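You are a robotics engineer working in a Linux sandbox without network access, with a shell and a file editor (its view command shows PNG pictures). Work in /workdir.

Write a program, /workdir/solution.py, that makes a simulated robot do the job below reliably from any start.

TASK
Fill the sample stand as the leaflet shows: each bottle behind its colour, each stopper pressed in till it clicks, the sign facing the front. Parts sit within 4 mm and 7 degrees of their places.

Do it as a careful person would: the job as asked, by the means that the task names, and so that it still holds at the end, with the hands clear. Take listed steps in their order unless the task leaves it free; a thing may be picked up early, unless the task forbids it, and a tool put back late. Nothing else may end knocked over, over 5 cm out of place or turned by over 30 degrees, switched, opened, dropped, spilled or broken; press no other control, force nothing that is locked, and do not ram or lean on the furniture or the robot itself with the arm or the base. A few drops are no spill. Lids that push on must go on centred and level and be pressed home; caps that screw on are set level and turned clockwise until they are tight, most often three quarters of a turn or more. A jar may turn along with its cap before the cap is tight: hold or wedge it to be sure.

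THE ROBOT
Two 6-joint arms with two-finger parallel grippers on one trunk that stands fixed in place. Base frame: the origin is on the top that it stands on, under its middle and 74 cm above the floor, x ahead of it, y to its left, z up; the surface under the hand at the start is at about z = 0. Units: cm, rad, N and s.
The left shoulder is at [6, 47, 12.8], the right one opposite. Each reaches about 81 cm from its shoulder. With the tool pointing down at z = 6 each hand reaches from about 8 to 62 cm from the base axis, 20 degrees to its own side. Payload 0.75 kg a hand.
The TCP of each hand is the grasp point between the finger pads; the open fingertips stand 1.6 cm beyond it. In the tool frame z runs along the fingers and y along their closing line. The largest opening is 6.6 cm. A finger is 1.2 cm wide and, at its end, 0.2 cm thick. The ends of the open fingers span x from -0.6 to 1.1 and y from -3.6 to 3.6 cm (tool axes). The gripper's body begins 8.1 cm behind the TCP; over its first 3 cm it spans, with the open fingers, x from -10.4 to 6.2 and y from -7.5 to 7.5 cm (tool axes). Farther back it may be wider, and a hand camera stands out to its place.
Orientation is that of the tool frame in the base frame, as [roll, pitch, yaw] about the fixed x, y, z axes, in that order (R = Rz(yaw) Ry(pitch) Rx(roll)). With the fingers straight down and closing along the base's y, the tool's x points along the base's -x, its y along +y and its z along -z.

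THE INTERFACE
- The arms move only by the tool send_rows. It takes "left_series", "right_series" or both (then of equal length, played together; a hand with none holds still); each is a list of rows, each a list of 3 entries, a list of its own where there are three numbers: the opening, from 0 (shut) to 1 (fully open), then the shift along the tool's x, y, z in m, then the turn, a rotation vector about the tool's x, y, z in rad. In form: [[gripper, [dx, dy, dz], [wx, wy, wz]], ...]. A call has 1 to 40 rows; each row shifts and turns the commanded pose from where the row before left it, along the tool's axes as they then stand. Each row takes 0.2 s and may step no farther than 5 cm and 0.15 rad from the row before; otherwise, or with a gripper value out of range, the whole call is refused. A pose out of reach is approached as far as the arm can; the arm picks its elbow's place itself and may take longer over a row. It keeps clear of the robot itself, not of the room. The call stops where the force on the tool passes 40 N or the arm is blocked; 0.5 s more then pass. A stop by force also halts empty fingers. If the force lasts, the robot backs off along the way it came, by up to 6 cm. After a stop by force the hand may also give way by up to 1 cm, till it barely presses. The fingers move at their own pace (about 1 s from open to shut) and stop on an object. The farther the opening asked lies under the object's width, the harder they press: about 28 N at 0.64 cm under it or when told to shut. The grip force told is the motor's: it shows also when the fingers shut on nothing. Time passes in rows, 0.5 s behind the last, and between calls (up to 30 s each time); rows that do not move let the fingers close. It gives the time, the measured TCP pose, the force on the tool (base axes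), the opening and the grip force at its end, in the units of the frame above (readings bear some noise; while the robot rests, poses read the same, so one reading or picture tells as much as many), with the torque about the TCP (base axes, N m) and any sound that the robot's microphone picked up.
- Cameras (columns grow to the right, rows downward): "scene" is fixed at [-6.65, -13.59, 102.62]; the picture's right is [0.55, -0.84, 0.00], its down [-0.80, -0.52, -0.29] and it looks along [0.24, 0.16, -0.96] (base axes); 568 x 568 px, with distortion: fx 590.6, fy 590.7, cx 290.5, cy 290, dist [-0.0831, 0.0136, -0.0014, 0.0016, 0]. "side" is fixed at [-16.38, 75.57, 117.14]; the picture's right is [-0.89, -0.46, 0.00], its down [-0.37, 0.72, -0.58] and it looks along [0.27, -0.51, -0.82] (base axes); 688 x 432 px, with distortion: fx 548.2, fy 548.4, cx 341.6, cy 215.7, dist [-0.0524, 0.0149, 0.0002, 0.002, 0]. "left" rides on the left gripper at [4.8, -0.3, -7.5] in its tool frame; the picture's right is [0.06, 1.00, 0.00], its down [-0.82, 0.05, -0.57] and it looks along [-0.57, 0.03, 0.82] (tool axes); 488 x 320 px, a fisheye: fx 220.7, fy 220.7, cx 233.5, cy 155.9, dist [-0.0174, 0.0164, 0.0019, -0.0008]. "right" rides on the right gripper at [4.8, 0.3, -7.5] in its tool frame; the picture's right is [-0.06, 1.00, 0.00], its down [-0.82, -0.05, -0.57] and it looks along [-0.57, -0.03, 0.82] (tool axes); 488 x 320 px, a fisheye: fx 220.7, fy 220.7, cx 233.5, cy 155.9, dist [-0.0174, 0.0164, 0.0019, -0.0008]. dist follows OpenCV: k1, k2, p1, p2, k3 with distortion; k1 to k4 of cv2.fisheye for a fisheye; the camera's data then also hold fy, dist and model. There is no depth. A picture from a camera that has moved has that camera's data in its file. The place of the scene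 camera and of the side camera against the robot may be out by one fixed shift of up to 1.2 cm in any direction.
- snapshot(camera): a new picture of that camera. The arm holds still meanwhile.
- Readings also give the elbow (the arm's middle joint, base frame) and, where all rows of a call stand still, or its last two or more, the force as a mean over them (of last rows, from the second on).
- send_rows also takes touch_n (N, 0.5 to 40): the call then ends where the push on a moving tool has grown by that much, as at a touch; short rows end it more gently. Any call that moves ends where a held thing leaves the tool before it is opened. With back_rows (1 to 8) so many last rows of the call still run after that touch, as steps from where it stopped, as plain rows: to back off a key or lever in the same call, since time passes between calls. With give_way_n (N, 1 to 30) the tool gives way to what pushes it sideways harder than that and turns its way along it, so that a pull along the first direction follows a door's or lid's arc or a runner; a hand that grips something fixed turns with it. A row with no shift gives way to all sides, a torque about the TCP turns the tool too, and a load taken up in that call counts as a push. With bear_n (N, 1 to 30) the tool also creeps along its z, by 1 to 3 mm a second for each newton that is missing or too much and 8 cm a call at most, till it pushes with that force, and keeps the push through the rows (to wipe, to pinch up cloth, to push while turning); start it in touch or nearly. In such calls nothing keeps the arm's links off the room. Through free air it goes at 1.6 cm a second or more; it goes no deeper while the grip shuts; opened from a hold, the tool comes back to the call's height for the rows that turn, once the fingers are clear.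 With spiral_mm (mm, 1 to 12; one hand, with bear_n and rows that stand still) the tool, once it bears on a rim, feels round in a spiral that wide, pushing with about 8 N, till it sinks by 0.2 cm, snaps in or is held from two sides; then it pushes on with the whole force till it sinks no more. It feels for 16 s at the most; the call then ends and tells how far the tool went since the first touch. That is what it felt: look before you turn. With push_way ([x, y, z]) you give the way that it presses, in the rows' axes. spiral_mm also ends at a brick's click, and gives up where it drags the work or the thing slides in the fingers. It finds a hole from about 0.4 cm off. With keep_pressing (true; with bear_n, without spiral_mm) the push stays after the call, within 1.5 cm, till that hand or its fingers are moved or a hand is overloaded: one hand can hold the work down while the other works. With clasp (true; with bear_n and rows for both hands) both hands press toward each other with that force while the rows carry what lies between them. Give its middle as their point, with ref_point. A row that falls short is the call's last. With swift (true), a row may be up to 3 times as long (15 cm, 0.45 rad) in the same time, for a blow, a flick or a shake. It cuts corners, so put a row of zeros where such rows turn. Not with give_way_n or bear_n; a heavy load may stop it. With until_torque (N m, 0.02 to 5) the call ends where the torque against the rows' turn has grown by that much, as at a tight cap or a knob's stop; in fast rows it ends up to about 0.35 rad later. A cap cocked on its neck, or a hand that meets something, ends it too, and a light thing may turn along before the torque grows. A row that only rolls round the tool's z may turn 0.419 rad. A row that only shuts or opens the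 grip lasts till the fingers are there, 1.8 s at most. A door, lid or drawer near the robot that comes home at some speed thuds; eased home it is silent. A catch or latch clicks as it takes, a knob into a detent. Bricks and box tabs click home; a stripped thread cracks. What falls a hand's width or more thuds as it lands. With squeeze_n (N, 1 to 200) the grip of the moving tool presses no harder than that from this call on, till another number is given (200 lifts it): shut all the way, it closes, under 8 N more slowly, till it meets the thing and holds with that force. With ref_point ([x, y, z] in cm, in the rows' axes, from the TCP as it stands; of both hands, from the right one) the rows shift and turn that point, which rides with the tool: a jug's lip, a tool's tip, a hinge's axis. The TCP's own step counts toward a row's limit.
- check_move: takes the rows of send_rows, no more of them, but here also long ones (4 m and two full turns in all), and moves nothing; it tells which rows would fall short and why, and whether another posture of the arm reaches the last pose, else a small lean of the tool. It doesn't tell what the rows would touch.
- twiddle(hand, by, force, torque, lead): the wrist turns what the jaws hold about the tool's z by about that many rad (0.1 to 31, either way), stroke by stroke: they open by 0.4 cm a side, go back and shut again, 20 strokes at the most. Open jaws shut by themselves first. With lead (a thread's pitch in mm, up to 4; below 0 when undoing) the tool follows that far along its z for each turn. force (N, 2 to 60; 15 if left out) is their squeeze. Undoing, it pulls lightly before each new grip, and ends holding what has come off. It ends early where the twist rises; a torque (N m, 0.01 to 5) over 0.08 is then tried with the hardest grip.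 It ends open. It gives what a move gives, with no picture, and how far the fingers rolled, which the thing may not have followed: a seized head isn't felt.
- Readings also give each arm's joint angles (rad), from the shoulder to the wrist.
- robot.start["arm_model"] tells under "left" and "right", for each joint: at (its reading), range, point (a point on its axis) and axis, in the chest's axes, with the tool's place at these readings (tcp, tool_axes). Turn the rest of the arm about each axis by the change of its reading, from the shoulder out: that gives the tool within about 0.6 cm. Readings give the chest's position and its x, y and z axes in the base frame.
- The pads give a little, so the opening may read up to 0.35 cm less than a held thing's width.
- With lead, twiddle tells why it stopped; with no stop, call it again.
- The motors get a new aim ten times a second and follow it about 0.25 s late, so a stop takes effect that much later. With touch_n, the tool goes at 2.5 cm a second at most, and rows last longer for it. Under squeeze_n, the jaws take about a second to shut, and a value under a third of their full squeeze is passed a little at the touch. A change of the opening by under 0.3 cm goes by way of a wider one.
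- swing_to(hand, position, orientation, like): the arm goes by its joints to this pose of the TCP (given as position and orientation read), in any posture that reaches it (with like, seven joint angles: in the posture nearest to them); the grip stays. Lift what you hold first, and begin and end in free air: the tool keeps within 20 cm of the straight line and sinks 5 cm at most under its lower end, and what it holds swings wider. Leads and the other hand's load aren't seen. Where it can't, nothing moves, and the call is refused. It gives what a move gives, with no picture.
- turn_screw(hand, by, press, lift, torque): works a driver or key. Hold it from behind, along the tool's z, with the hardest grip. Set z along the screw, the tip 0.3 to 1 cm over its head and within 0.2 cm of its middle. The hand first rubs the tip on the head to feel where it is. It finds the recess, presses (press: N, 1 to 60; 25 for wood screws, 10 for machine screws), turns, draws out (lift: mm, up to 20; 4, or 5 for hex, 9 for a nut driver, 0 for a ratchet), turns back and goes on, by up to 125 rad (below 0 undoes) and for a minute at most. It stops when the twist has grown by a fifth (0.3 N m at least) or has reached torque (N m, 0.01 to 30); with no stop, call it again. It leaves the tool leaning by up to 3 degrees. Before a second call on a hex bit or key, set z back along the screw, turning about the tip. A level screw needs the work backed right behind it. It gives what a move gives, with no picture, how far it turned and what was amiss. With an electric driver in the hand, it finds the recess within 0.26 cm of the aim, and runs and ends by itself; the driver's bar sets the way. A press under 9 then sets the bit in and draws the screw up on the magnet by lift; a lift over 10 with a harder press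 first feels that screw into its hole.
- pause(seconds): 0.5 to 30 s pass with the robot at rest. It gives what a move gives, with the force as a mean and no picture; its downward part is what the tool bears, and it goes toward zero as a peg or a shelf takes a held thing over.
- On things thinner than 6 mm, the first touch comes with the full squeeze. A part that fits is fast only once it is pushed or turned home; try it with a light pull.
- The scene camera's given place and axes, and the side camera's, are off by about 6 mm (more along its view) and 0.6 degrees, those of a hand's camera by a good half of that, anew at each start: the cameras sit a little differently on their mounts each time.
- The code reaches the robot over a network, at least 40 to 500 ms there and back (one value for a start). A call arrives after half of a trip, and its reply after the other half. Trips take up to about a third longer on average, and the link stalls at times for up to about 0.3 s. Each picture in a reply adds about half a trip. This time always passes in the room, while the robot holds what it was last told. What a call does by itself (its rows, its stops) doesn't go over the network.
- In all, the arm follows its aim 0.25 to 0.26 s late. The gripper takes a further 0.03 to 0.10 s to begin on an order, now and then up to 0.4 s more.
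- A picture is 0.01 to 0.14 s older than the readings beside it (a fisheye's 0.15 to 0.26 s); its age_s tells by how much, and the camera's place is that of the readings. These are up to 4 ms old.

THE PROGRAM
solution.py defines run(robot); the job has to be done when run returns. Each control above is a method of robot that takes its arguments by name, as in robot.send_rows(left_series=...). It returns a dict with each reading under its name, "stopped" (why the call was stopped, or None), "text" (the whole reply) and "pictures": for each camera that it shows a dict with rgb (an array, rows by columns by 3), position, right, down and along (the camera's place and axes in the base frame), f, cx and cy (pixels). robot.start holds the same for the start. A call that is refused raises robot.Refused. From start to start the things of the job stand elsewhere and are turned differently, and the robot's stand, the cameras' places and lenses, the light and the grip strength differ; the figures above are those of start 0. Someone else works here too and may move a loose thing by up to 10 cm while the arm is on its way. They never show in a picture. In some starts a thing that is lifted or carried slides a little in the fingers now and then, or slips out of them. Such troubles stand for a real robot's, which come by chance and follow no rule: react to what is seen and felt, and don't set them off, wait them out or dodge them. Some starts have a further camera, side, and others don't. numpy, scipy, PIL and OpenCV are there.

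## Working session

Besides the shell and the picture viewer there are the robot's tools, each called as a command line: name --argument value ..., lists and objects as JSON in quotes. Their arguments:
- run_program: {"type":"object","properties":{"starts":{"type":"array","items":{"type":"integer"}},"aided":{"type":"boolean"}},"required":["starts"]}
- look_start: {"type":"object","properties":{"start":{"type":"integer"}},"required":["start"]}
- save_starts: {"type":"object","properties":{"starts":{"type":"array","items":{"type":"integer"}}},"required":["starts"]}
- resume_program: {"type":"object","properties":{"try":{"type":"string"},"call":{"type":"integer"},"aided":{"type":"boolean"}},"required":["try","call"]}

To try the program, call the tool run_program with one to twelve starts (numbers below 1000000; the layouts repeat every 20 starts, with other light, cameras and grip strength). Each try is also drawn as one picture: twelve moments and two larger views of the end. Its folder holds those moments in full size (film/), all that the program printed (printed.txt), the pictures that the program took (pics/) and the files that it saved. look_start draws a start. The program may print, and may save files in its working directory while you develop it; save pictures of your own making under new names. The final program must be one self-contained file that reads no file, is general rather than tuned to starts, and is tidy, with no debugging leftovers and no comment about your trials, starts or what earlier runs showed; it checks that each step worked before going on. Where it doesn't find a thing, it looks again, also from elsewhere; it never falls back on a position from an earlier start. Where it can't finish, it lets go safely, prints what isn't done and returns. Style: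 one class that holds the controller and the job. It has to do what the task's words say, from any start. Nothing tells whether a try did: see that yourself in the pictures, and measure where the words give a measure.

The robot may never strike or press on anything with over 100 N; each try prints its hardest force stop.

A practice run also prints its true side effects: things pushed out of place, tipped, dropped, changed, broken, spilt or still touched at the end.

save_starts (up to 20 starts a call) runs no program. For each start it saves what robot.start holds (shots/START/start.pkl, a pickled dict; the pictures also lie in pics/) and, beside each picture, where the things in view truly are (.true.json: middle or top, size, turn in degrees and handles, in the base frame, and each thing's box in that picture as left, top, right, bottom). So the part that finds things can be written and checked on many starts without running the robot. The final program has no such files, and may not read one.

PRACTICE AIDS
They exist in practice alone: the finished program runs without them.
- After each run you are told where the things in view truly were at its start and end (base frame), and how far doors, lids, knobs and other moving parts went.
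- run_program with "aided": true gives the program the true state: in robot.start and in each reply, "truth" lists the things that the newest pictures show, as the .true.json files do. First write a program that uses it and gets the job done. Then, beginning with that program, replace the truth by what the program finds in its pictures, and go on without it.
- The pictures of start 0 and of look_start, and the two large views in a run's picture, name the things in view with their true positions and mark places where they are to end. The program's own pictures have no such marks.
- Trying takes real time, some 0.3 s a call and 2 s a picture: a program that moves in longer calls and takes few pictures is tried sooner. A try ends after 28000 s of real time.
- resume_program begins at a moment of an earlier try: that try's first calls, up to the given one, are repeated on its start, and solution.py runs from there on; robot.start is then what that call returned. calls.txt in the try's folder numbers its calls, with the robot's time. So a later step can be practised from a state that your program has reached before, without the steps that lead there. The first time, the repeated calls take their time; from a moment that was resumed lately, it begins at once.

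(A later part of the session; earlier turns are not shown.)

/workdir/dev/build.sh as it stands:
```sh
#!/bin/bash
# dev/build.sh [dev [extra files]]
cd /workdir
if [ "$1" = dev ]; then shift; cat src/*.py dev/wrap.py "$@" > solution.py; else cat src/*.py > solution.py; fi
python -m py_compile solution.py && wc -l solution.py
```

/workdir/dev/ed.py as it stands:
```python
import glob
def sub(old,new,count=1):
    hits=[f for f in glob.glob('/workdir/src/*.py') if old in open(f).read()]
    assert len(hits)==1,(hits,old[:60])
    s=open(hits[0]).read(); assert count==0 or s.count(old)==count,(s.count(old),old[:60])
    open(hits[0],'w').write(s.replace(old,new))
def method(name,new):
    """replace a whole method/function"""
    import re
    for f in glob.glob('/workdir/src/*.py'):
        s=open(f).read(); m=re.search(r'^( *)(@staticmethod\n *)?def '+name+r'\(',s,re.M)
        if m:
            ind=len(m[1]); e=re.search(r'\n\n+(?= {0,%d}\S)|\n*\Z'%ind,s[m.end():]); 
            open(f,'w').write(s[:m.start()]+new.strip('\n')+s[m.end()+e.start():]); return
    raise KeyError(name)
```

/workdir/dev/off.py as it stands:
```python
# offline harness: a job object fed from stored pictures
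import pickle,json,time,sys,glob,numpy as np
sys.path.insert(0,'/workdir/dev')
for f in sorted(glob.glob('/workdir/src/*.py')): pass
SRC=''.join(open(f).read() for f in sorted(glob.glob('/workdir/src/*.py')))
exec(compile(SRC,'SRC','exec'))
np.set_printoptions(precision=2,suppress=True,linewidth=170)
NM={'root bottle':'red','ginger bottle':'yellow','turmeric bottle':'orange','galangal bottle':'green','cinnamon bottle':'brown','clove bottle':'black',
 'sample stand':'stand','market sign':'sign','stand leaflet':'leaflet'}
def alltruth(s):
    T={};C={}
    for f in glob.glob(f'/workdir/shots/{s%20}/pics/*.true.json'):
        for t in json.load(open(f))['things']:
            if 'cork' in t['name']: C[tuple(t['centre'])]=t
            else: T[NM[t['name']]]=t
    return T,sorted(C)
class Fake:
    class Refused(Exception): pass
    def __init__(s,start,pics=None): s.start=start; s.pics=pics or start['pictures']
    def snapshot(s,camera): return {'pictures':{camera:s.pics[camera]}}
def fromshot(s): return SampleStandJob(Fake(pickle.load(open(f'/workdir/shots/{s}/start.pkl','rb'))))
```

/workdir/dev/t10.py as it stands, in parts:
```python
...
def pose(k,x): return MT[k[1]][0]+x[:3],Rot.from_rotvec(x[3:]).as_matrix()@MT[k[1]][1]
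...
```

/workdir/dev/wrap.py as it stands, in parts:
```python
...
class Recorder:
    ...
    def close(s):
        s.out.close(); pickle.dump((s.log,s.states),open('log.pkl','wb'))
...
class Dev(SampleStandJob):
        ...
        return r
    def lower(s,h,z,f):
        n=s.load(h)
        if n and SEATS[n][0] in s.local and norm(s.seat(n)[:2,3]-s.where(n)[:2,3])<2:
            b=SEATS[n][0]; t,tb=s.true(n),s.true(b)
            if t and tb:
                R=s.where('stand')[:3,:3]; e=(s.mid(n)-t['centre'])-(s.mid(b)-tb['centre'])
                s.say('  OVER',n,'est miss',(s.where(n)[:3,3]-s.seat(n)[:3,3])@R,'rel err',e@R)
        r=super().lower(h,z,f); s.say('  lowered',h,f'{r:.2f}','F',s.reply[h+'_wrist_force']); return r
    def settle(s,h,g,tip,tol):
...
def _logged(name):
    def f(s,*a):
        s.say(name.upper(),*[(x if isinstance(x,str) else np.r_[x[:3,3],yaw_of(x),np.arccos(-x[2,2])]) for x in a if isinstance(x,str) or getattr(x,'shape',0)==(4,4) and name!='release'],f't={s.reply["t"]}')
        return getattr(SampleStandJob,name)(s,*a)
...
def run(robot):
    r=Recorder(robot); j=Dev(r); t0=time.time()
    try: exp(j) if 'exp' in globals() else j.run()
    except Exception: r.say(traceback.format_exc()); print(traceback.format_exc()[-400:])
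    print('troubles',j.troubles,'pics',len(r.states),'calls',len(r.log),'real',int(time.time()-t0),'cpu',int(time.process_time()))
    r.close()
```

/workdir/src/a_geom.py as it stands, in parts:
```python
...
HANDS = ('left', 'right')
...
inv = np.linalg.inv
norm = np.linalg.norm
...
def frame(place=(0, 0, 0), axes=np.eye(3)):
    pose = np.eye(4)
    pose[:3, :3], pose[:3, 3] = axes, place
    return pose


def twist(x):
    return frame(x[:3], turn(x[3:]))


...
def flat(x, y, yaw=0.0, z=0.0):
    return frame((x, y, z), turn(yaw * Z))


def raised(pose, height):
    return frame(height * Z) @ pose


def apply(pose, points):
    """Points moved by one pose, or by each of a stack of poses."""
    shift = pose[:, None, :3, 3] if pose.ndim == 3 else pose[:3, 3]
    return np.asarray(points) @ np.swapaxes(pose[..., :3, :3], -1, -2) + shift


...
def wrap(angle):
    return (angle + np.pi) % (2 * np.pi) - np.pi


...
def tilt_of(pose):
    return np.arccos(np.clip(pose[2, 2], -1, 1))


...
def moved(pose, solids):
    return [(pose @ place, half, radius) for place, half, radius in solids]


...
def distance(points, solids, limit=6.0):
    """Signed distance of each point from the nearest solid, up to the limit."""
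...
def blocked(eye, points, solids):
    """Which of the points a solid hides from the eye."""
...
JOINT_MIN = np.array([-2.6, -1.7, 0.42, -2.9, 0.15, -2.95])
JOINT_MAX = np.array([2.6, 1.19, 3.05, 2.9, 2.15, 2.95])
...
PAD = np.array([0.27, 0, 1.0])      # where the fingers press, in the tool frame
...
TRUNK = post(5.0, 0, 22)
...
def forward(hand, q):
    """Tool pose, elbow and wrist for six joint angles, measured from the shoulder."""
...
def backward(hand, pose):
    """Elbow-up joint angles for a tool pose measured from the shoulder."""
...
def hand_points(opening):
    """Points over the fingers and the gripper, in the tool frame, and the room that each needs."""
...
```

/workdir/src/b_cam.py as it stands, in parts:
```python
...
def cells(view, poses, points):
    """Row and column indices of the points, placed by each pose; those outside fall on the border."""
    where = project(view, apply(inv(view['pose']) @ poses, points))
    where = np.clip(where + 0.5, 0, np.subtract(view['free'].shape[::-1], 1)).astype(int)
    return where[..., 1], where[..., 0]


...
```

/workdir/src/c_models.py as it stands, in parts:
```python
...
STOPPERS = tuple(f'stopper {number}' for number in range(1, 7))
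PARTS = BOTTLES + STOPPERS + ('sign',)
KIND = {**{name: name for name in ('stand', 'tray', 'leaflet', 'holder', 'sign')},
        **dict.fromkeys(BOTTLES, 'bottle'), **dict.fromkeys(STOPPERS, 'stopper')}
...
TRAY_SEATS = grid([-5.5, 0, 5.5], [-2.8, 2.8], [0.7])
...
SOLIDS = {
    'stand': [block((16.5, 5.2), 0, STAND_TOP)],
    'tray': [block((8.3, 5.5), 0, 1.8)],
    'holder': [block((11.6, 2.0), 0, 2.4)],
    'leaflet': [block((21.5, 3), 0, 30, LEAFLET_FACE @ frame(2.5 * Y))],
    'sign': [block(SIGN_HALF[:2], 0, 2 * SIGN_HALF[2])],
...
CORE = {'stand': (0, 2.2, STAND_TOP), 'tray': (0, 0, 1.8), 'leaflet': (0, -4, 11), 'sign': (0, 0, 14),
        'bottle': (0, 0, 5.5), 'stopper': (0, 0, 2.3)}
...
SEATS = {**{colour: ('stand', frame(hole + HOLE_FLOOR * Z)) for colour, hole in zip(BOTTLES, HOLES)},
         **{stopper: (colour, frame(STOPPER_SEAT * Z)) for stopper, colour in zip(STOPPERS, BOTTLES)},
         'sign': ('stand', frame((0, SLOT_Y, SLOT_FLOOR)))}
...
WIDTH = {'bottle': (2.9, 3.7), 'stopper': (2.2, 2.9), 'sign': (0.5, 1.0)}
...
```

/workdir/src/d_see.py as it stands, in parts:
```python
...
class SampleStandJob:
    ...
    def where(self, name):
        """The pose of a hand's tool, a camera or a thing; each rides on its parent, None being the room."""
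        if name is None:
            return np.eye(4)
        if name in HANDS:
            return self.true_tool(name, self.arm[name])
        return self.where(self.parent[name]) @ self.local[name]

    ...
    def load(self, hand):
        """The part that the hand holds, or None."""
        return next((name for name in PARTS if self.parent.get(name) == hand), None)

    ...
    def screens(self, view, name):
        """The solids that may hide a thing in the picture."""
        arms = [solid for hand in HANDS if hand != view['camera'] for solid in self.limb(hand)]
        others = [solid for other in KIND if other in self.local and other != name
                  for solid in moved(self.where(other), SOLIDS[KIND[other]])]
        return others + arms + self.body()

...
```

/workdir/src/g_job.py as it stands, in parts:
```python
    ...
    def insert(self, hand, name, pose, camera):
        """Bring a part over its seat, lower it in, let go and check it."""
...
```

run_program --starts '[20,21,22,27,25,33]' --aided true

```text
start 20: the program ran to its end; ended at 120 s after 37 calls; force stops 0; side effects: ss root is still touched; picture: runs/011_start20/film.png
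truly, at the start (base frame, cm): sample stand middle [22.5, 5.5, 2.0], turned -115.0 degrees; root bottle middle [38.9, 39.2, 4.1], turned 3.0 degrees; ginger bottle middle [24.3, 48.9, 4.1], turned 22.0 degrees; turmeric bottle middle [28.4, 29.1, 4.1], turned -13.0 degrees; galangal bottle middle [2.9, 29.1, 4.1], turned -30.0 degrees; cinnamon bottle middle [12.2, 27.1, 4.1], turned -13.0 degrees; clove bottle middle [36.7, 32.4, 4.1], turned 65.0 degrees; market sign middle [32.0, -27.0, 7.7], turned -90.0 degrees; cork stopper middle [15.2, -21.5, 2.0], turned -90.0 degrees; cork stopper middle [20.8, -21.5, 2.0], turned -90.0 degrees; cork stopper middle [15.2, -27.0, 2.0], turned -90.0 degrees; cork stopper middle [20.8, -27.0, 2.0], turned -90.0 degrees; cork stopper middle [15.2, -32.5, 2.0], turned -90.0 degrees; cork stopper middle [20.8, -32.5, 2.0], turned -90.0 degrees; stand leaflet middle [52.1, 3.3, 13.3], turned -88.0 degrees
truly, at the end (base frame, cm): sample stand middle [22.5, 5.5, 2.0], turned -115.0 degrees; root bottle middle [27.4, 17.5, 9.0], turned -82.0 degrees; ginger bottle middle [24.3, 48.9, 4.1], turned 22.0 degrees; turmeric bottle middle [28.4, 29.1, 4.1], turned -13.0 degrees; galangal bottle middle [2.9, 29.1, 4.1], turned -30.0 degrees; cinnamon bottle middle [12.2, 27.1, 4.1], turned -13.0 degrees; clove bottle middle [36.7, 32.4, 4.1], turned 65.0 degrees; market sign middle [32.0, -27.0, 7.7], turned -90.0 degrees; cork stopper middle [15.2, -21.5, 2.0], turned -90.0 degrees; cork stopper middle [20.8, -21.5, 2.0], turned -90.0 degrees; cork stopper middle [15.2, -27.0, 2.0], turned -90.0 degrees; cork stopper middle [20.8, -27.0, 2.0], turned -90.0 degrees; cork stopper middle [15.2, -32.5, 2.0], turned -90.0 degrees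; cork stopper middle [20.8, -32.5, 2.0], turned -90.0 degrees; stand leaflet middle [52.1, 3.3, 13.3], turned -88.0 degrees
ine 1416, in deliver
    self.insert(hand, name, pose, camera)
    ~~~~~~~~~~~^^^^^^^^^^^^^^^^^^^^^^^^^^
  File "solution.py", line 1633, in f
    return getattr(SampleStandJob,name)(s,*a)
           ~~~~~~~~~~~~~~~~~~~~~~~~~~~~^^^^^^
  File "solution.py", line 1451, in insert
    height = self.lower(hand, goal(0)[2, 3], 4, 0.4)
TypeError: Dev.lower() takes 4 positional arguments but 5 were given

troubles 0 pics 15 calls 38 real 147 cpu 18

start 21: the program ran to its end; ended at 109 s after 37 calls; force stops 0; side effects: ss root is still touched; picture: runs/011_start21/film.png
truly, at the start (base frame, cm): sample stand middle [29.7, 1.1, 2.0], turned -96.0 degrees; root bottle middle [38.4, 45.9, 4.1], turned -26.0 degrees; ginger bottle middle [23.7, 48.6, 4.1], turned -9.0 degrees; turmeric bottle middle [28.4, 23.4, 4.1], turned -7.0 degrees; galangal bottle middle [14.6, 34.5, 4.1], turned -17.0 degrees; cinnamon bottle middle [35.0, 26.8, 4.1], turned -34.0 degrees; clove bottle middle [31.6, 35.0, 4.1], turned 45.0 degrees; market sign middle [42.0, -27.0, 7.7], turned -90.0 degrees; cork stopper middle [25.2, -21.5, 2.0], turned -90.0 degrees; cork stopper middle [30.8, -21.5, 2.0], turned -90.0 degrees; cork stopper middle [25.2, -27.0, 2.0], turned -90.0 degrees; cork stopper middle [30.8, -27.0, 2.0], turned -90.0 degrees; cork stopper middle [25.2, -32.5, 2.0], turned -90.0 degrees; cork stopper middle [30.8, -32.5, 2.0], turned -90.0 degrees; stand leaflet middle [51.4, 19.5, 13.3], turned -96.0 degrees
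truly, at the end (base frame, cm): sample stand middle [29.7, 1.1, 2.0], turned -96.0 degrees; root bottle middle [30.6, 14.1, 9.1], turned -92.0 degrees; ginger bottle middle [23.7, 48.6, 4.1], turned -9.0 degrees; turmeric bottle middle [28.4, 23.4, 4.1], turned -7.0 degrees; galangal bottle middle [14.6, 34.5, 4.1], turned -17.0 degrees; cinnamon bottle middle [35.0, 26.8, 4.1], turned -34.0 degrees; clove bottle middle [31.6, 35.0, 4.1], turned 45.0 degrees; market sign middle [42.0, -27.0, 7.7], turned -90.0 degrees; cork stopper middle [25.2, -21.5, 2.0], turned -90.0 degrees; cork stopper middle [30.8, -21.5, 2.0], turned -90.0 degrees; cork stopper middle [25.2, -27.0, 2.0], turned -90.0 degrees; cork stopper middle [30.8, -27.0, 2.0], turned -90.0 degrees; cork stopper middle [25.2, -32.5, 2.0], turned -90.0 degrees; cork stopper middle [30.8, -32.5, 2.0], turned -90.0 degrees; stand leaflet middle [51.4, 19.5, 13.3], turned -96.0 degrees
ine 1416, in deliver
    self.insert(hand, name, pose, camera)
    ~~~~~~~~~~~^^^^^^^^^^^^^^^^^^^^^^^^^^
  File "solution.py", line 1633, in f
    return getattr(SampleStandJob,name)(s,*a)
           ~~~~~~~~~~~~~~~~~~~~~~~~~~~~^^^^^^
  File "solution.py", line 1451, in insert
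    height = self.lower(hand, goal(0)[2, 3], 4, 0.4)
TypeError: Dev.lower() takes 4 positional arguments but 5 were given

troubles 0 pics 15 calls 38 real 136 cpu 17

start 22: the program ran to its end; ended at 110 s after 40 calls; force stops 0; side effects: ss root is still touched; picture: runs/011_start22/film.png
truly, at the start (base frame, cm): sample stand middle [28.9, 1.0, 2.0], turned -5.0 degrees; root bottle middle [27.6, 46.4, 4.1], turned 3.0 degrees; ginger bottle middle [28.9, 39.0, 4.1], turned 9.0 degrees; turmeric bottle middle [29.0, 12.4, 4.1], turned 34.0 degrees; galangal bottle middle [21.3, 25.2, 4.1], turned -13.0 degrees; cinnamon bottle middle [41.3, 16.6, 4.1], turned -168.0 degrees; clove bottle middle [48.0, 34.2, 4.1], turned -9.0 degrees; market sign middle [47.0, -32.0, 7.7], turned -90.0 degrees; cork stopper middle [30.2, -26.5, 2.0], turned -90.0 degrees; cork stopper middle [35.8, -26.5, 2.0], turned -90.0 degrees; cork stopper middle [30.2, -32.0, 2.0], turned -90.0 degrees; cork stopper middle [35.8, -32.0, 2.0], turned -90.0 degrees; cork stopper middle [30.2, -37.5, 2.0], turned -90.0 degrees; cork stopper middle [35.8, -37.5, 2.0], turned -90.0 degrees; stand leaflet middle [64.3, -2.9, 13.3], turned -86.0 degrees
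truly, at the end (base frame, cm): sample stand middle [28.9, 1.0, 2.0], turned -5.0 degrees; root bottle middle [16.0, 1.4, 8.9], turned 44.0 degrees; ginger bottle middle [28.9, 39.0, 4.1], turned 9.0 degrees; turmeric bottle middle [29.0, 12.4, 4.1], turned 34.0 degrees; galangal bottle middle [21.3, 25.2, 4.1], turned -13.0 degrees; cinnamon bottle middle [41.3, 16.6, 4.1], turned -168.0 degrees; clove bottle middle [48.0, 34.2, 4.1], turned -9.0 degrees; market sign middle [47.0, -32.0, 7.7], turned -90.0 degrees; cork stopper middle [30.2, -26.5, 2.0], turned -90.0 degrees; cork stopper middle [35.8, -26.5, 2.0], turned -90.0 degrees; cork stopper middle [30.2, -32.0, 2.0], turned -90.0 degrees; cork stopper middle [35.8, -32.0, 2.0], turned -90.0 degrees; cork stopper middle [30.2, -37.5, 2.0], turned -90.0 degrees; cork stopper middle [35.8, -37.5, 2.0], turned -90.0 degrees
ine 1416, in deliver
    self.insert(hand, name, pose, camera)
    ~~~~~~~~~~~^^^^^^^^^^^^^^^^^^^^^^^^^^
  File "solution.py", line 1633, in f
    return getattr(SampleStandJob,name)(s,*a)
           ~~~~~~~~~~~~~~~~~~~~~~~~~~~~^^^^^^
  File "solution.py", line 1451, in insert
    height = self.lower(hand, goal(0)[2, 3], 4, 0.4)
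TypeError: Dev.lower() takes 4 positional arguments but 5 were given

troubles 0 pics 16 calls 41 real 126 cpu 15

start 27: the program ran to its end; ended at 106 s after 45 calls; force stops 0; side effects: ss root is still touched; picture: runs/011_start27/film.png
truly, at the start (base frame, cm): sample stand middle [27.3, 13.9, 2.0], turned -86.0 degrees; root bottle middle [41.3, 53.4, 4.1], turned 3.0 degrees; ginger bottle middle [15.8, 58.1, 4.1], turned -10.0 degrees; turmeric bottle middle [34.3, 38.7, 4.1], turned 0.0 degrees; galangal bottle middle [20.1, 35.3, 4.1], turned -19.0 degrees; cinnamon bottle middle [23.0, 44.0, 4.1], turned 2.0 degrees; clove bottle middle [30.8, 45.1, 4.1], turned -157.0 degrees; market sign middle [42.0, -17.0, 7.7], turned -90.0 degrees; cork stopper middle [25.2, -11.5, 2.0], turned -90.0 degrees; cork stopper middle [30.8, -11.5, 2.0], turned -90.0 degrees; cork stopper middle [25.2, -17.0, 2.0], turned -90.0 degrees; cork stopper middle [30.8, -17.0, 2.0], turned -90.0 degrees; cork stopper middle [25.2, -22.5, 2.0], turned -90.0 degrees; cork stopper middle [30.8, -22.5, 2.0], turned -90.0 degrees; stand leaflet middle [53.9, 24.4, 13.3], turned -100.0 degrees
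truly, at the end (base frame, cm): sample stand middle [27.3, 13.9, 2.0], turned -86.0 degrees; root bottle middle [25.9, 26.9, 9.1], turned -53.0 degrees; ginger bottle middle [15.8, 58.1, 4.1], turned -10.0 degrees; turmeric bottle middle [34.3, 38.7, 4.1], turned 0.0 degrees; galangal bottle middle [20.1, 35.3, 4.1], turned -19.0 degrees; cinnamon bottle middle [23.0, 44.0, 4.1], turned 2.0 degrees; clove bottle middle [30.8, 45.1, 4.1], turned -157.0 degrees; market sign middle [42.0, -17.0, 7.7], turned -90.0 degrees; cork stopper middle [25.2, -11.5, 2.0], turned -90.0 degrees; cork stopper middle [30.8, -11.5, 2.0], turned -90.0 degrees; cork stopper middle [25.2, -17.0, 2.0], turned -90.0 degrees; cork stopper middle [30.8, -17.0, 2.0], turned -90.0 degrees; cork stopper middle [25.2, -22.5, 2.0], turned -90.0 degrees; cork stopper middle [30.8, -22.5, 2.0], turned -90.0 degrees; stand leaflet middle [53.9, 24.4, 13.3], turned -100.0 degrees
ine 1416, in deliver
    self.insert(hand, name, pose, camera)
    ~~~~~~~~~~~^^^^^^^^^^^^^^^^^^^^^^^^^^
  File "solution.py", line 1633, in f
    return getattr(SampleStandJob,name)(s,*a)
           ~~~~~~~~~~~~~~~~~~~~~~~~~~~~^^^^^^
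  File "solution.py", line 1451, in insert
    height = self.lower(hand, goal(0)[2, 3], 4, 0.4)
TypeError: Dev.lower() takes 4 positional arguments but 5 were given

troubles 0 pics 17 calls 46 real 125 cpu 15

start 25: the program ran to its end; ended at 133 s after 47 calls; force stops 0; side effects: ss root is still touched; picture: runs/011_start25/film.png
truly, at the start (base frame, cm): sample stand middle [28.6, 6.7, 2.0], turned -4.0 degrees; root bottle middle [40.0, 55.5, 4.1], turned 34.0 degrees; ginger bottle middle [28.9, 53.3, 4.1], turned -16.0 degrees; turmeric bottle middle [36.9, 28.5, 4.1], turned -28.0 degrees; galangal bottle middle [20.3, 41.3, 4.1], turned 31.0 degrees; cinnamon bottle middle [19.7, 28.6, 4.1], turned -6.0 degrees; clove bottle middle [52.5, 36.3, 4.1], turned 13.0 degrees; market sign middle [47.0, -22.0, 7.7], turned -90.0 degrees; cork stopper middle [30.2, -16.5, 2.0], turned -90.0 degrees; cork stopper middle [35.8, -16.5, 2.0], turned -90.0 degrees; cork stopper middle [30.2, -22.0, 2.0], turned -90.0 degrees; cork stopper middle [35.8, -22.0, 2.0], turned -90.0 degrees; cork stopper middle [30.2, -27.5, 2.0], turned -90.0 degrees; cork stopper middle [35.8, -27.5, 2.0], turned -90.0 degrees; stand leaflet middle [64.6, 5.5, 13.3], turned -86.0 degrees
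truly, at the end (base frame, cm): sample stand middle [28.6, 6.7, 2.0], turned -4.0 degrees; root bottle middle [15.5, 6.9, 9.2], turned -61.0 degrees; ginger bottle middle [28.9, 53.3, 4.1], turned -16.0 degrees; turmeric bottle middle [36.9, 28.5, 4.1], turned -28.0 degrees; galangal bottle middle [20.3, 41.3, 4.1], turned 31.0 degrees; cinnamon bottle middle [19.7, 28.6, 4.1], turned -6.0 degrees; clove bottle middle [52.5, 36.3, 4.1], turned 13.0 degrees; market sign middle [47.0, -22.0, 7.7], turned -90.0 degrees; cork stopper middle [30.2, -16.5, 2.0], turned -90.0 degrees; cork stopper middle [35.8, -16.5, 2.0], turned -90.0 degrees; cork stopper middle [30.2, -22.0, 2.0], turned -90.0 degrees; cork stopper middle [35.8, -22.0, 2.0], turned -90.0 degrees; cork stopper middle [30.2, -27.5, 2.0], turned -90.0 degrees; cork stopper middle [35.8, -27.5, 2.0], turned -90.0 degrees
ine 1416, in deliver
    self.insert(hand, name, pose, camera)
    ~~~~~~~~~~~^^^^^^^^^^^^^^^^^^^^^^^^^^
  File "solution.py", line 1633, in f
    return getattr(SampleStandJob,name)(s,*a)
           ~~~~~~~~~~~~~~~~~~~~~~~~~~~~^^^^^^
  File "solution.py", line 1451, in insert
    height = self.lower(hand, goal(0)[2, 3], 4, 0.4)
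TypeError: Dev.lower() takes 4 positional arguments but 5 were given

troubles 0 pics 17 calls 48 real 163 cpu 18

start 33: the program ran to its end; ended at 129 s after 45 calls; force stops 0; side effects: ss root is still touched; picture: runs/011_start33/film.png
truly, at the start (base frame, cm): sample stand middle [27.1, -2.0, 2.0], turned -96.0 degrees; root bottle middle [41.8, 34.8, 4.1], turned -6.0 degrees; ginger bottle middle [22.6, 36.7, 4.1], turned 176.0 degrees; turmeric bottle middle [27.2, 21.4, 4.1], turned 6.0 degrees; galangal bottle middle [16.3, 33.4, 4.1], turned -151.0 degrees; cinnamon bottle middle [15.7, 14.9, 4.1], turned -36.0 degrees; clove bottle middle [29.7, 30.3, 4.1], turned 5.0 degrees; market sign middle [37.0, -37.0, 7.7], turned -90.0 degrees; cork stopper middle [20.2, -31.5, 2.0], turned -90.0 degrees; cork stopper middle [25.8, -31.5, 2.0], turned -90.0 degrees; cork stopper middle [20.2, -37.0, 2.0], turned -90.0 degrees; cork stopper middle [25.8, -37.0, 2.0], turned -90.0 degrees; cork stopper middle [20.2, -42.5, 2.0], turned -90.0 degrees; cork stopper middle [25.8, -42.5, 2.0], turned -90.0 degrees; stand leaflet middle [52.0, 7.2, 13.3], turned -77.0 degrees
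truly, at the end (base frame, cm): sample stand middle [27.1, -2.0, 2.0], turned -96.0 degrees; root bottle middle [27.9, 11.0, 9.0], turned 34.0 degrees; ginger bottle middle [22.6, 36.7, 4.1], turned 176.0 degrees; turmeric bottle middle [27.2, 21.4, 4.1], turned 6.0 degrees; galangal bottle middle [16.3, 33.4, 4.1], turned -151.0 degrees; cinnamon bottle middle [15.7, 14.9, 4.1], turned -36.0 degrees; clove bottle middle [29.7, 30.3, 4.1], turned 5.0 degrees; market sign middle [37.0, -37.0, 7.7], turned -90.0 degrees; cork stopper middle [20.2, -31.5, 2.0], turned -90.0 degrees; cork stopper middle [25.8, -31.5, 2.0], turned -90.0 degrees; cork stopper middle [20.2, -37.0, 2.0], turned -90.0 degrees; cork stopper middle [25.8, -37.0, 2.0], turned -90.0 degrees; cork stopper middle [20.2, -42.5, 2.0], turned -90.0 degrees; cork stopper middle [25.8, -42.5, 2.0], turned -90.0 degrees; stand leaflet middle [52.0, 7.2, 13.3], turned -77.0 degrees
ine 1416, in deliver
    self.insert(hand, name, pose, camera)
    ~~~~~~~~~~~^^^^^^^^^^^^^^^^^^^^^^^^^^
  File "solution.py", line 1633, in f
    return getattr(SampleStandJob,name)(s,*a)
           ~~~~~~~~~~~~~~~~~~~~~~~~~~~~^^^^^^
  File "solution.py", line 1451, in insert
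    height = self.lower(hand, goal(0)[2, 3], 4, 0.4)
TypeError: Dev.lower() takes 4 positional arguments but 5 were given

troubles 0 pics 16 calls 46 real 158 cpu 19
```

```bash
cd /workdir && sed -i 's/def lower(s,h,z,f):/def lower(s,h,z,*f):/; s/r=super().lower(h,z,f);/r=super().lower(h,z,*f);/' dev/wrap.py && cat > dev/mock.py <<'E'
# kinematic mock: mock.py layouts [key=value..]; perfect arm, vision replaced by truth
import os; os.environ['OMP_NUM_THREADS']=os.environ['OPENBLAS_NUM_THREADS']='1'
exec(open('/workdir/dev/off.py').read())
exec(open('/workdir/dev/wrap.py').read())
OPT=dict(a.split('=') for a in sys.argv[2:])
class Mock:
    class Refused(Exception): pass
    def __init__(s,L,seed=0):
        s.start=pickle.load(open(f'/workdir/shots/{L}/start.pkl','rb')); s.r={k:v for k,v in s.start.items() if k not in('pictures','truth')}
        T,C=alltruth(L); s.T={}; s.rng=np.random.default_rng(seed+L); s.events=[]
        for n,t in T.items(): s.T[n]=flat(*t['centre'][:2],np.radians(t['yaw']),0.45 if n=='sign' else 0)
        s.T.setdefault('leaflet',flat(70,0,-np.pi/2))
        s.T['tray']=flat(s.T['sign'][0,3]-14,s.T['sign'][1,3],np.pi/2)
        for n,p in zip(STOPPERS,TRAY_SEATS): s.T[n]=s.T['tray']@frame(p)
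        s.pose={h:frame(s.r[h+'_position'],Rotation.from_euler('xyz',s.r[h+'_orientation']).as_matrix()) for h in HANDS}
        s.sh={h:np.add(s.r['chest position'],s.r['arm_model'][h]['point'][1]) for h in HANDS}; s.held={}; s.worst={}; s.t=0
    def snapshot(s,camera): return {'pictures':{camera:s.start['pictures'][camera]}}
    def pause(s,seconds): s.t+=seconds; return dict(s.r,t=s.t,text='',stopped=None)
    def floor(s,n):
        p=s.T[n]
        if tilt_of(p)>0.5: return 0,False
        for b in (BOTTLES if n in STOPPERS else ['stand']):
            q=s.T[b]@SEATS[n][1]
            if norm(q[:2,3]-p[:2,3])<0.4: return q[2,3],n in STOPPERS
        return 0,False
    def send_rows(s,left_series=None,right_series=None,**o):
        h='left' if left_series else 'right'; rows=left_series or right_series; assert 1<=len(rows)<=40; text=''; stop=None; heard=''
        for g,d,w in rows:
            assert norm(d)<=0.0501 and norm(w)<=0.1501 and 0<=g<=1; s.t+=0.2
            new=s.pose[h]@twist(np.r_[np.array(d)*100,w]); q=backward(h,frame(-s.sh[h])@new)
            if norm(forward(h,q)[0][:3,3]+s.sh[h]-new[:3,3])>0.5 or min((q-JOINT_MIN).min(),(JOINT_MAX-q).min())<-0.15: text='short by'; break
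            s.pose[h]=new; s.r[h+'_joint angles']=np.insert(q,2,0).tolist()
            if h in s.held and g*6.6>s.r[h+'_width']: s.letgo(h)
            if h in s.held:
                n,loc=s.held[h]; s.T[n]=new@loc; z,click=s.floor(n)
                if 'touch_n' in o and s.T[n][2,3]<z+0.05 and tilt_of(s.T[n])<0.5:
                    s.pose[h]=raised(new,z-s.T[n][2,3]); s.T[n]=s.pose[h]@loc; stop='touch'; text='as much as was asked'; heard='snap' if click else ''; break
                if s.T[n][2,3]>5 and norm(d)>0.02 and s.rng.random()<float(OPT.get('drop',0)) and n!='sign' and len(s.events)<3: s.drop(h)
            else:
                s.r[h+'_width']=g*6.6
                if g==0:
                    for n in PARTS:
                        p=apply(inv(s.T[n]),apply(new,PAD)); k=KIND[n]
                        if (abs(p[1])<0.5 and abs(p[0])<10 and 1<p[2]<14.5) if n=='sign' else (norm(p[:2])<1 and 0<p[2]<(8 if k=='bottle' else 2.7) and (k!='bottle' or p[2]<7)):
                            s.held[h]=(n,inv(new)@s.T[n]); s.r[h+'_width']=np.mean(WIDTH[k]); break
            skip=[s.held[k][0] for k in s.held]
            for n in s.T:
                if n in skip: continue
                gap=distance(apply(new,hand_points(s.r[h+'_width'])[0]),moved(s.T[n],SOLIDS[KIND[n]])).min()
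                if gap<-0.05 and g>0: s.worst[n]=min(s.worst.get(n,0),round(gap,2))
        s.t+=0.7; s.r[h+'_position']=s.pose[h][:3,3].tolist(); s.r[h+'_orientation']=Rotation.from_matrix(s.pose[h][:3,:3]).as_euler('xyz').tolist()
        return dict(s.r,t=round(s.t),text=text,stopped=stop,heard=heard)
    def letgo(s,h): del s.held[h]
    def drop(s,h):
        n=s.held.pop(h)[0]; s.r[h+'_width']=0.0
        while True:
            xy=s.T[n][:2,3]+s.rng.normal(0,8,2)
            if distance(np.r_[xy,1][None],[x for m in s.T if m!=n for x in moved(s.T[m],SOLIDS[KIND[m]])]+[TRUNK]).min()>4.5: break
        s.T[n]=flat(*xy,s.rng.uniform(0,6.28))@LYING[KIND[n]]; s.events.append((n,xy.round()))
class M(Dev):
    def keep(s): pass
    def world(s): return s.robot._r
    def visible(s,v,n):
        p=s.world().T[n]; c=cells(v,p[None],[CORE[KIND[n]]]); return v['free'][c][0,0]>0 and not blocked(v['pose'][:3,3],apply(p,[CORE[KIND[n]]]),s.screens(v,n))[0]
    def search(s,v,n,c,reach,att):
        p=s.world().T[n]
        return (0.8,p) if np.all(abs(p[:2,3]-np.array(c)[:2])<=reach) and (s.visible(v,n) or KIND[n] in('stand','leaflet','tray')) else (0,None)
    def observe(s,v,n,g):
        p=s.world().T[n]
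        if min(norm(x[:3,3]-p[:3,3]) for x in g)>1.2: return False
        s.local[n]=inv(s.where(s.parent[n]))@p; return True
    def observe_fingers(s,v): return True
    def check_face(s,v): pass
    def check_colour(s,v,n): pass
    def track_tray(s,v): pass
for L in map(int,sys.argv[1].split(',')):
    os.makedirs(f'/tmp/mock/{L}',exist_ok=True); os.chdir(f'/tmp/mock/{L}'); w=Mock(L,int(OPT.get('seed',0))); r=Recorder(w); j=M(r); t0=time.time()
    print(L,end=' ')
    try: j.run()
    except Exception: print(traceback.format_exc()[-700:])
    r.out.close(); print('   troubles',j.troubles,'t',int(w.t),'cpu',int(time.time()-t0),w.worst,w.events,flush=True)
E
(timeout 550 python dev/mock.py 0,2,7 > /tmp/m1.txt 2>&1 &  timeout 550 python dev/mock.py 1,5,13 > /tmp/m2.txt 2>&1; wait); cat /tmp/m1.txt /tmp/m2.txt
```

```text
<string>:71: RuntimeWarning: invalid value encountered in arccos
0 the stand is filled
   troubles 0 t 529 cpu 31 {} []
2 the stand is filled
   troubles 0 t 515 cpu 37 {} []
7 the stand is filled
   troubles 0 t 628 cpu 41 {} []
<string>:71: RuntimeWarning: invalid value encountered in arccos
1 the stand is filled
   troubles 0 t 555 cpu 35 {} []
5 the stand is filled
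   troubles 0 t 545 cpu 38 {} []
13 the stand is filled
   troubles 0 t 539 cpu 30 {} []
```

```bash
cd /workdir && sed -i 's/np.arccos(-x\[2,2\])/tilt_of(-x)/' dev/wrap.py && dev/build.sh dev && (nohup python dev/mock.py 3,4,6,8,9,10,11,12,14,15,16,17,18,19 > /tmp/m1.txt 2>&1 &)
```

```text
1641 solution.py
```

run_program --starts '[20,21,22,27,25]' --aided true

```text
start 20: the program ran to its end; ended at 768 s after 323 calls; force stops 0; side effects: ss stopper2 is still touched; picture: runs/012_start20/film.png
truly, at the start (base frame, cm): sample stand middle [22.5, 5.5, 2.0], turned -115.0 degrees; root bottle middle [38.9, 39.2, 4.1], turned 3.0 degrees; ginger bottle middle [24.3, 48.9, 4.1], turned 22.0 degrees; turmeric bottle middle [28.4, 29.1, 4.1], turned -13.0 degrees; galangal bottle middle [2.9, 29.1, 4.1], turned -30.0 degrees; cinnamon bottle middle [12.2, 27.1, 4.1], turned -13.0 degrees; clove bottle middle [36.7, 32.4, 4.1], turned 65.0 degrees; market sign middle [32.0, -27.0, 7.7], turned -90.0 degrees; cork stopper middle [15.2, -21.5, 2.0], turned -90.0 degrees; cork stopper middle [20.8, -21.5, 2.0], turned -90.0 degrees; cork stopper middle [15.2, -27.0, 2.0], turned -90.0 degrees; cork stopper middle [20.8, -27.0, 2.0], turned -90.0 degrees; cork stopper middle [15.2, -32.5, 2.0], turned -90.0 degrees; cork stopper middle [20.8, -32.5, 2.0], turned -90.0 degrees; stand leaflet middle [52.1, 3.3, 13.3], turned -88.0 degrees
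truly, at the end (base frame, cm): sample stand middle [22.5, 5.5, 2.0], turned -115.0 degrees; root bottle middle [27.5, 17.6, 5.5], turned -81.0 degrees; ginger bottle middle [25.2, 12.8, 5.5], turned -78.0 degrees; turmeric bottle middle [23.1, 8.0, 5.5], turned -67.0 degrees; galangal bottle middle [20.9, 3.3, 5.5], turned -24.0 degrees; cinnamon bottle middle [18.7, -1.5, 5.5], turned -38.0 degrees; clove bottle middle [16.6, -6.2, 5.5], turned -19.0 degrees; market sign middle [32.0, -27.0, 7.7], turned -90.0 degrees; cork stopper middle [15.2, -21.5, 2.0], turned -90.0 degrees; cork stopper middle [20.8, -21.5, 2.0], turned -90.0 degrees; cork stopper middle [24.0, -63.8, 26.0], turned 150.0 degrees; cork stopper middle [23.1, 8.0, 9.8], turned -85.0 degrees; cork stopper middle [25.2, 12.8, 9.8], turned 5.0 degrees; cork stopper middle [27.5, 17.6, 9.8], turned -84.0 degrees
stopper 4 could not be seated: stopper 4 cannot be made out in the hand
not done: stopper 4, stopper 5, stopper 6, sign
troubles 15 pics 82 calls 324 real 909 cpu 36

start 21: the program ran to its end; ended at 894 s after 457 calls; force stops 0; side effects: ss cinnamon is still touched; picture: runs/012_start21/film.png
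truly, at the start (base frame, cm): sample stand middle [29.7, 1.1, 2.0], turned -96.0 degrees; root bottle middle [38.4, 45.9, 4.1], turned -26.0 degrees; ginger bottle middle [23.7, 48.6, 4.1], turned -9.0 degrees; turmeric bottle middle [28.4, 23.4, 4.1], turned -7.0 degrees; galangal bottle middle [14.6, 34.5, 4.1], turned -17.0 degrees; cinnamon bottle middle [35.0, 26.8, 4.1], turned -34.0 degrees; clove bottle middle [31.6, 35.0, 4.1], turned 45.0 degrees; market sign middle [42.0, -27.0, 7.7], turned -90.0 degrees; cork stopper middle [25.2, -21.5, 2.0], turned -90.0 degrees; cork stopper middle [30.8, -21.5, 2.0], turned -90.0 degrees; cork stopper middle [25.2, -27.0, 2.0], turned -90.0 degrees; cork stopper middle [30.8, -27.0, 2.0], turned -90.0 degrees; cork stopper middle [25.2, -32.5, 2.0], turned -90.0 degrees; cork stopper middle [30.8, -32.5, 2.0], turned -90.0 degrees; stand leaflet middle [51.4, 19.5, 13.3], turned -96.0 degrees
truly, at the end (base frame, cm): sample stand middle [29.8, 0.9, 2.0], turned -96.0 degrees; root bottle middle [30.6, 13.8, 5.5], turned -77.0 degrees; ginger bottle middle [30.0, 8.6, 5.5], turned -91.0 degrees; turmeric bottle middle [29.5, 3.4, 5.5], turned -73.0 degrees; galangal bottle middle [29.0, -1.7, 5.5], turned -176.0 degrees; cinnamon bottle middle [23.4, 63.8, 25.9], turned 32.0 degrees; clove bottle middle [31.6, 35.0, 4.1], turned 45.0 degrees; market sign middle [42.0, -27.0, 7.7], turned -90.0 degrees; cork stopper middle [25.2, -21.5, 2.0], turned -90.0 degrees; cork stopper middle [30.8, -21.5, 2.0], turned -90.0 degrees; cork stopper middle [25.2, -27.0, 2.0], turned -90.0 degrees; cork stopper middle [30.8, -27.0, 2.0], turned -90.0 degrees; cork stopper middle [25.2, -32.5, 2.0], turned -90.0 degrees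; cork stopper middle [30.8, -32.5, 2.0], turned -90.0 degrees
brown could not be seated: the left hand does not come to rest on its mark
not done: brown, black, stopper 1, stopper 2, stopper 3, stopper 4, stopper 5, stopper 6, sign
troubles 11 pics 102 calls 458 real 1211 cpu 32

start 22: the program ran to its end; ended at 1404 s after 750 calls; force stops 0; side effects: ss sign is still touched; picture: runs/012_start22/film.png
truly, at the start (base frame, cm): sample stand middle [28.9, 1.0, 2.0], turned -5.0 degrees; root bottle middle [27.6, 46.4, 4.1], turned 3.0 degrees; ginger bottle middle [28.9, 39.0, 4.1], turned 9.0 degrees; turmeric bottle middle [29.0, 12.4, 4.1], turned 34.0 degrees; galangal bottle middle [21.3, 25.2, 4.1], turned -13.0 degrees; cinnamon bottle middle [41.3, 16.6, 4.1], turned -168.0 degrees; clove bottle middle [48.0, 34.2, 4.1], turned -9.0 degrees; market sign middle [47.0, -32.0, 7.7], turned -90.0 degrees; cork stopper middle [30.2, -26.5, 2.0], turned -90.0 degrees; cork stopper middle [35.8, -26.5, 2.0], turned -90.0 degrees; cork stopper middle [30.2, -32.0, 2.0], turned -90.0 degrees; cork stopper middle [35.8, -32.0, 2.0], turned -90.0 degrees; cork stopper middle [30.2, -37.5, 2.0], turned -90.0 degrees; cork stopper middle [35.8, -37.5, 2.0], turned -90.0 degrees; stand leaflet middle [64.3, -2.9, 13.3], turned -86.0 degrees
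truly, at the end (base frame, cm): sample stand middle [29.0, 1.0, 2.0], turned -5.0 degrees; root bottle middle [16.0, 1.3, 5.5], turned 44.0 degrees; ginger bottle middle [21.1, 1.0, 5.5], turned 5.0 degrees; turmeric bottle middle [26.3, 0.5, 5.5], turned 74.0 degrees; galangal bottle middle [31.6, 0.2, 5.5], turned 27.0 degrees; cinnamon bottle middle [36.8, -0.3, 5.5], turned -128.0 degrees; clove bottle middle [41.8, -0.6, 5.5], turned -14.0 degrees; market sign middle [26.2, 64.9, 20.4], turned 46.0 degrees; cork stopper middle [41.8, -0.6, 9.8], turned -79.0 degrees; cork stopper middle [36.8, -0.3, 9.8], turned -80.0 degrees; cork stopper middle [31.6, 0.2, 9.8], turned -95.0 degrees; cork stopper middle [26.3, 0.5, 9.8], turned -126.0 degrees; cork stopper middle [21.1, 1.0, 9.8], turned -81.0 degrees; cork stopper middle [16.0, 1.3, 9.8], turned -127.0 degrees
sign could not be seated: sign does not go in
not done: sign
troubles 10 pics 191 calls 751 real 1994 cpu 68

start 27: the program ran to its end; ended at 891 s after 377 calls; force stops 0; side effects: ss stopper2 is still touched; picture: runs/012_start27/film.png
truly, at the start (base frame, cm): sample stand middle [27.3, 13.9, 2.0], turned -86.0 degrees; root bottle middle [41.3, 53.4, 4.1], turned 3.0 degrees; ginger bottle middle [15.8, 58.1, 4.1], turned -10.0 degrees; turmeric bottle middle [34.3, 38.7, 4.1], turned 0.0 degrees; galangal bottle middle [20.1, 35.3, 4.1], turned -19.0 degrees; cinnamon bottle middle [23.0, 44.0, 4.1], turned 2.0 degrees; clove bottle middle [30.8, 45.1, 4.1], turned -157.0 degrees; market sign middle [42.0, -17.0, 7.7], turned -90.0 degrees; cork stopper middle [25.2, -11.5, 2.0], turned -90.0 degrees; cork stopper middle [30.8, -11.5, 2.0], turned -90.0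 degrees; cork stopper middle [25.2, -17.0, 2.0], turned -90.0 degrees; cork stopper middle [30.8, -17.0, 2.0], turned -90.0 degrees; cork stopper middle [25.2, -22.5, 2.0], turned -90.0 degrees; cork stopper middle [30.8, -22.5, 2.0], turned -90.0 degrees; stand leaflet middle [53.9, 24.4, 13.3], turned -100.0 degrees
truly, at the end (base frame, cm): sample stand middle [27.3, 13.9, 2.0], turned -86.0 degrees; root bottle middle [25.9, 26.8, 5.5], turned -53.0 degrees; ginger bottle middle [26.1, 21.6, 5.5], turned -127.0 degrees; turmeric bottle middle [26.6, 16.4, 5.5], turned -42.0 degrees; galangal bottle middle [26.9, 11.2, 5.5], turned -60.0 degrees; cinnamon bottle middle [27.2, 6.1, 5.5], turned -69.0 degrees; clove bottle middle [27.7, 0.8, 5.5], turned 131.0 degrees; market sign middle [42.0, -17.0, 7.7], turned -90.0 degrees; cork stopper middle [25.2, -11.5, 2.0], turned -90.0 degrees; cork stopper middle [30.8, -11.5, 2.0], turned -90.0 degrees; cork stopper middle [22.3, -63.3, 26.3], turned -161.0 degrees; cork stopper middle [26.6, 16.4, 9.8], turned -41.0 degrees; cork stopper middle [26.1, 21.6, 9.8], turned -26.0 degrees; cork stopper middle [25.9, 26.8, 9.8], turned -26.0 degrees
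stopper 4 could not be seated: the stand is not where it was
not done: stopper 4, stopper 5, stopper 6, sign
troubles 11 pics 100 calls 378 real 1119 cpu 43

start 25: the program ran to its end; ended at 871 s after 365 calls; force stops 0; side effects: none; picture: runs/012_start25/film.png
truly, at the start (base frame, cm): sample stand middle [28.6, 6.7, 2.0], turned -4.0 degrees; root bottle middle [40.0, 55.5, 4.1], turned 34.0 degrees; ginger bottle middle [28.9, 53.3, 4.1], turned -16.0 degrees; turmeric bottle middle [36.9, 28.5, 4.1], turned -28.0 degrees; galangal bottle middle [20.3, 41.3, 4.1], turned 31.0 degrees; cinnamon bottle middle [19.7, 28.6, 4.1], turned -6.0 degrees; clove bottle middle [52.5, 36.3, 4.1], turned 13.0 degrees; market sign middle [47.0, -22.0, 7.7], turned -90.0 degrees; cork stopper middle [30.2, -16.5, 2.0], turned -90.0 degrees; cork stopper middle [35.8, -16.5, 2.0], turned -90.0 degrees; cork stopper middle [30.2, -22.0, 2.0], turned -90.0 degrees; cork stopper middle [35.8, -22.0, 2.0], turned -90.0 degrees; cork stopper middle [30.2, -27.5, 2.0], turned -90.0 degrees; cork stopper middle [35.8, -27.5, 2.0], turned -90.0 degrees; stand leaflet middle [64.6, 5.5, 13.3], turned -86.0 degrees
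truly, at the end (base frame, cm): sample stand middle [28.6, 6.7, 2.0], turned -4.0 degrees; root bottle middle [15.6, 7.0, 5.5], turned -68.0 degrees; ginger bottle middle [20.9, 6.7, 5.5], turned -53.0 degrees; turmeric bottle middle [26.1, 6.3, 5.5], turned -12.0 degrees; galangal bottle middle [31.2, 5.8, 5.5], turned 27.0 degrees; cinnamon bottle middle [36.4, 5.6, 5.5], turned 36.0 degrees; clove bottle middle [41.6, 5.1, 5.5], turned 26.0 degrees; market sign middle [29.0, 10.7, 9.2], turned -4.0 degrees; cork stopper middle [41.6, 5.1, 9.8], turned -33.0 degrees; cork stopper middle [36.4, 5.6, 9.8], turned -141.0 degrees; cork stopper middle [31.2, 5.8, 9.8], turned -109.0 degrees; cork stopper middle [26.1, 6.3, 9.8], turned -110.0 degrees; cork stopper middle [20.9, 6.7, 9.8], turned -110.0 degrees; cork stopper middle [15.6, 7.0, 9.8], turned -36.0 degrees
the stand is filled
troubles 0 pics 90 calls 366 real 1003 cpu 48
```

```bash
cd /workdir; cat /tmp/m1.txt | grep -v -i warn | paste - - | cut -c1-150; for s in 20 21 22 27; do echo == $s; grep TROUBLE runs/012_start$s/out.txt | cut -c1-110 | awk '{k=$0; sub(/^\[[0-9]*\] /,"",k); if(k!=p) print; p=k}'; done
```

```text
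3 the stand is filled	   troubles 0 t 473 cpu 25 {} []
4 the stand is filled	   troubles 0 t 521 cpu 35 {} []
6 the stand is filled	   troubles 0 t 523 cpu 28 {} []
8 the stand is filled	   troubles 0 t 519 cpu 31 {} []
9 the stand is filled	   troubles 0 t 585 cpu 37 {} []
10 the stand is filled	   troubles 0 t 671 cpu 49 {} []
11 the stand is filled	   troubles 0 t 517 cpu 28 {} []
12 the stand is filled	   troubles 0 t 618 cpu 52 {} []
14 the stand is filled	   troubles 0 t 619 cpu 35 {} []
15 the stand is filled	   troubles 0 t 675 cpu 44 {} []
16 the stand is filled	   troubles 0 t 540 cpu 29 {} []
17 the stand is filled	   troubles 0 t 603 cpu 38 {} []
18 sign could not be seated: the left hand finds no free way	not done: sign
   troubles 11 t 569 cpu 47 {} []	19 the stand is filled
   troubles 0 t 498 cpu 36 {} []	
== 20
[202] TROUBLE the right arm was stopped: out of reach
[281] TROUBLE stopper 4 cannot be made out in the hand
== 21
[155] TROUBLE the left hand does not come to rest on its mark
== 22
[355] TROUBLE sign does not go in
== 27
[292] TROUBLE the stand is not where it was
```

```bash
cd /workdir && grep -h OVER runs/012_start*/out.txt | sed 's/est miss//; s/rel err//' | awk '{$1="";$2=""; print}' | cut -c1-70 | paste - - - | column -t -s$'\t' | head -40
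```

```text
bash: column: command not found
```

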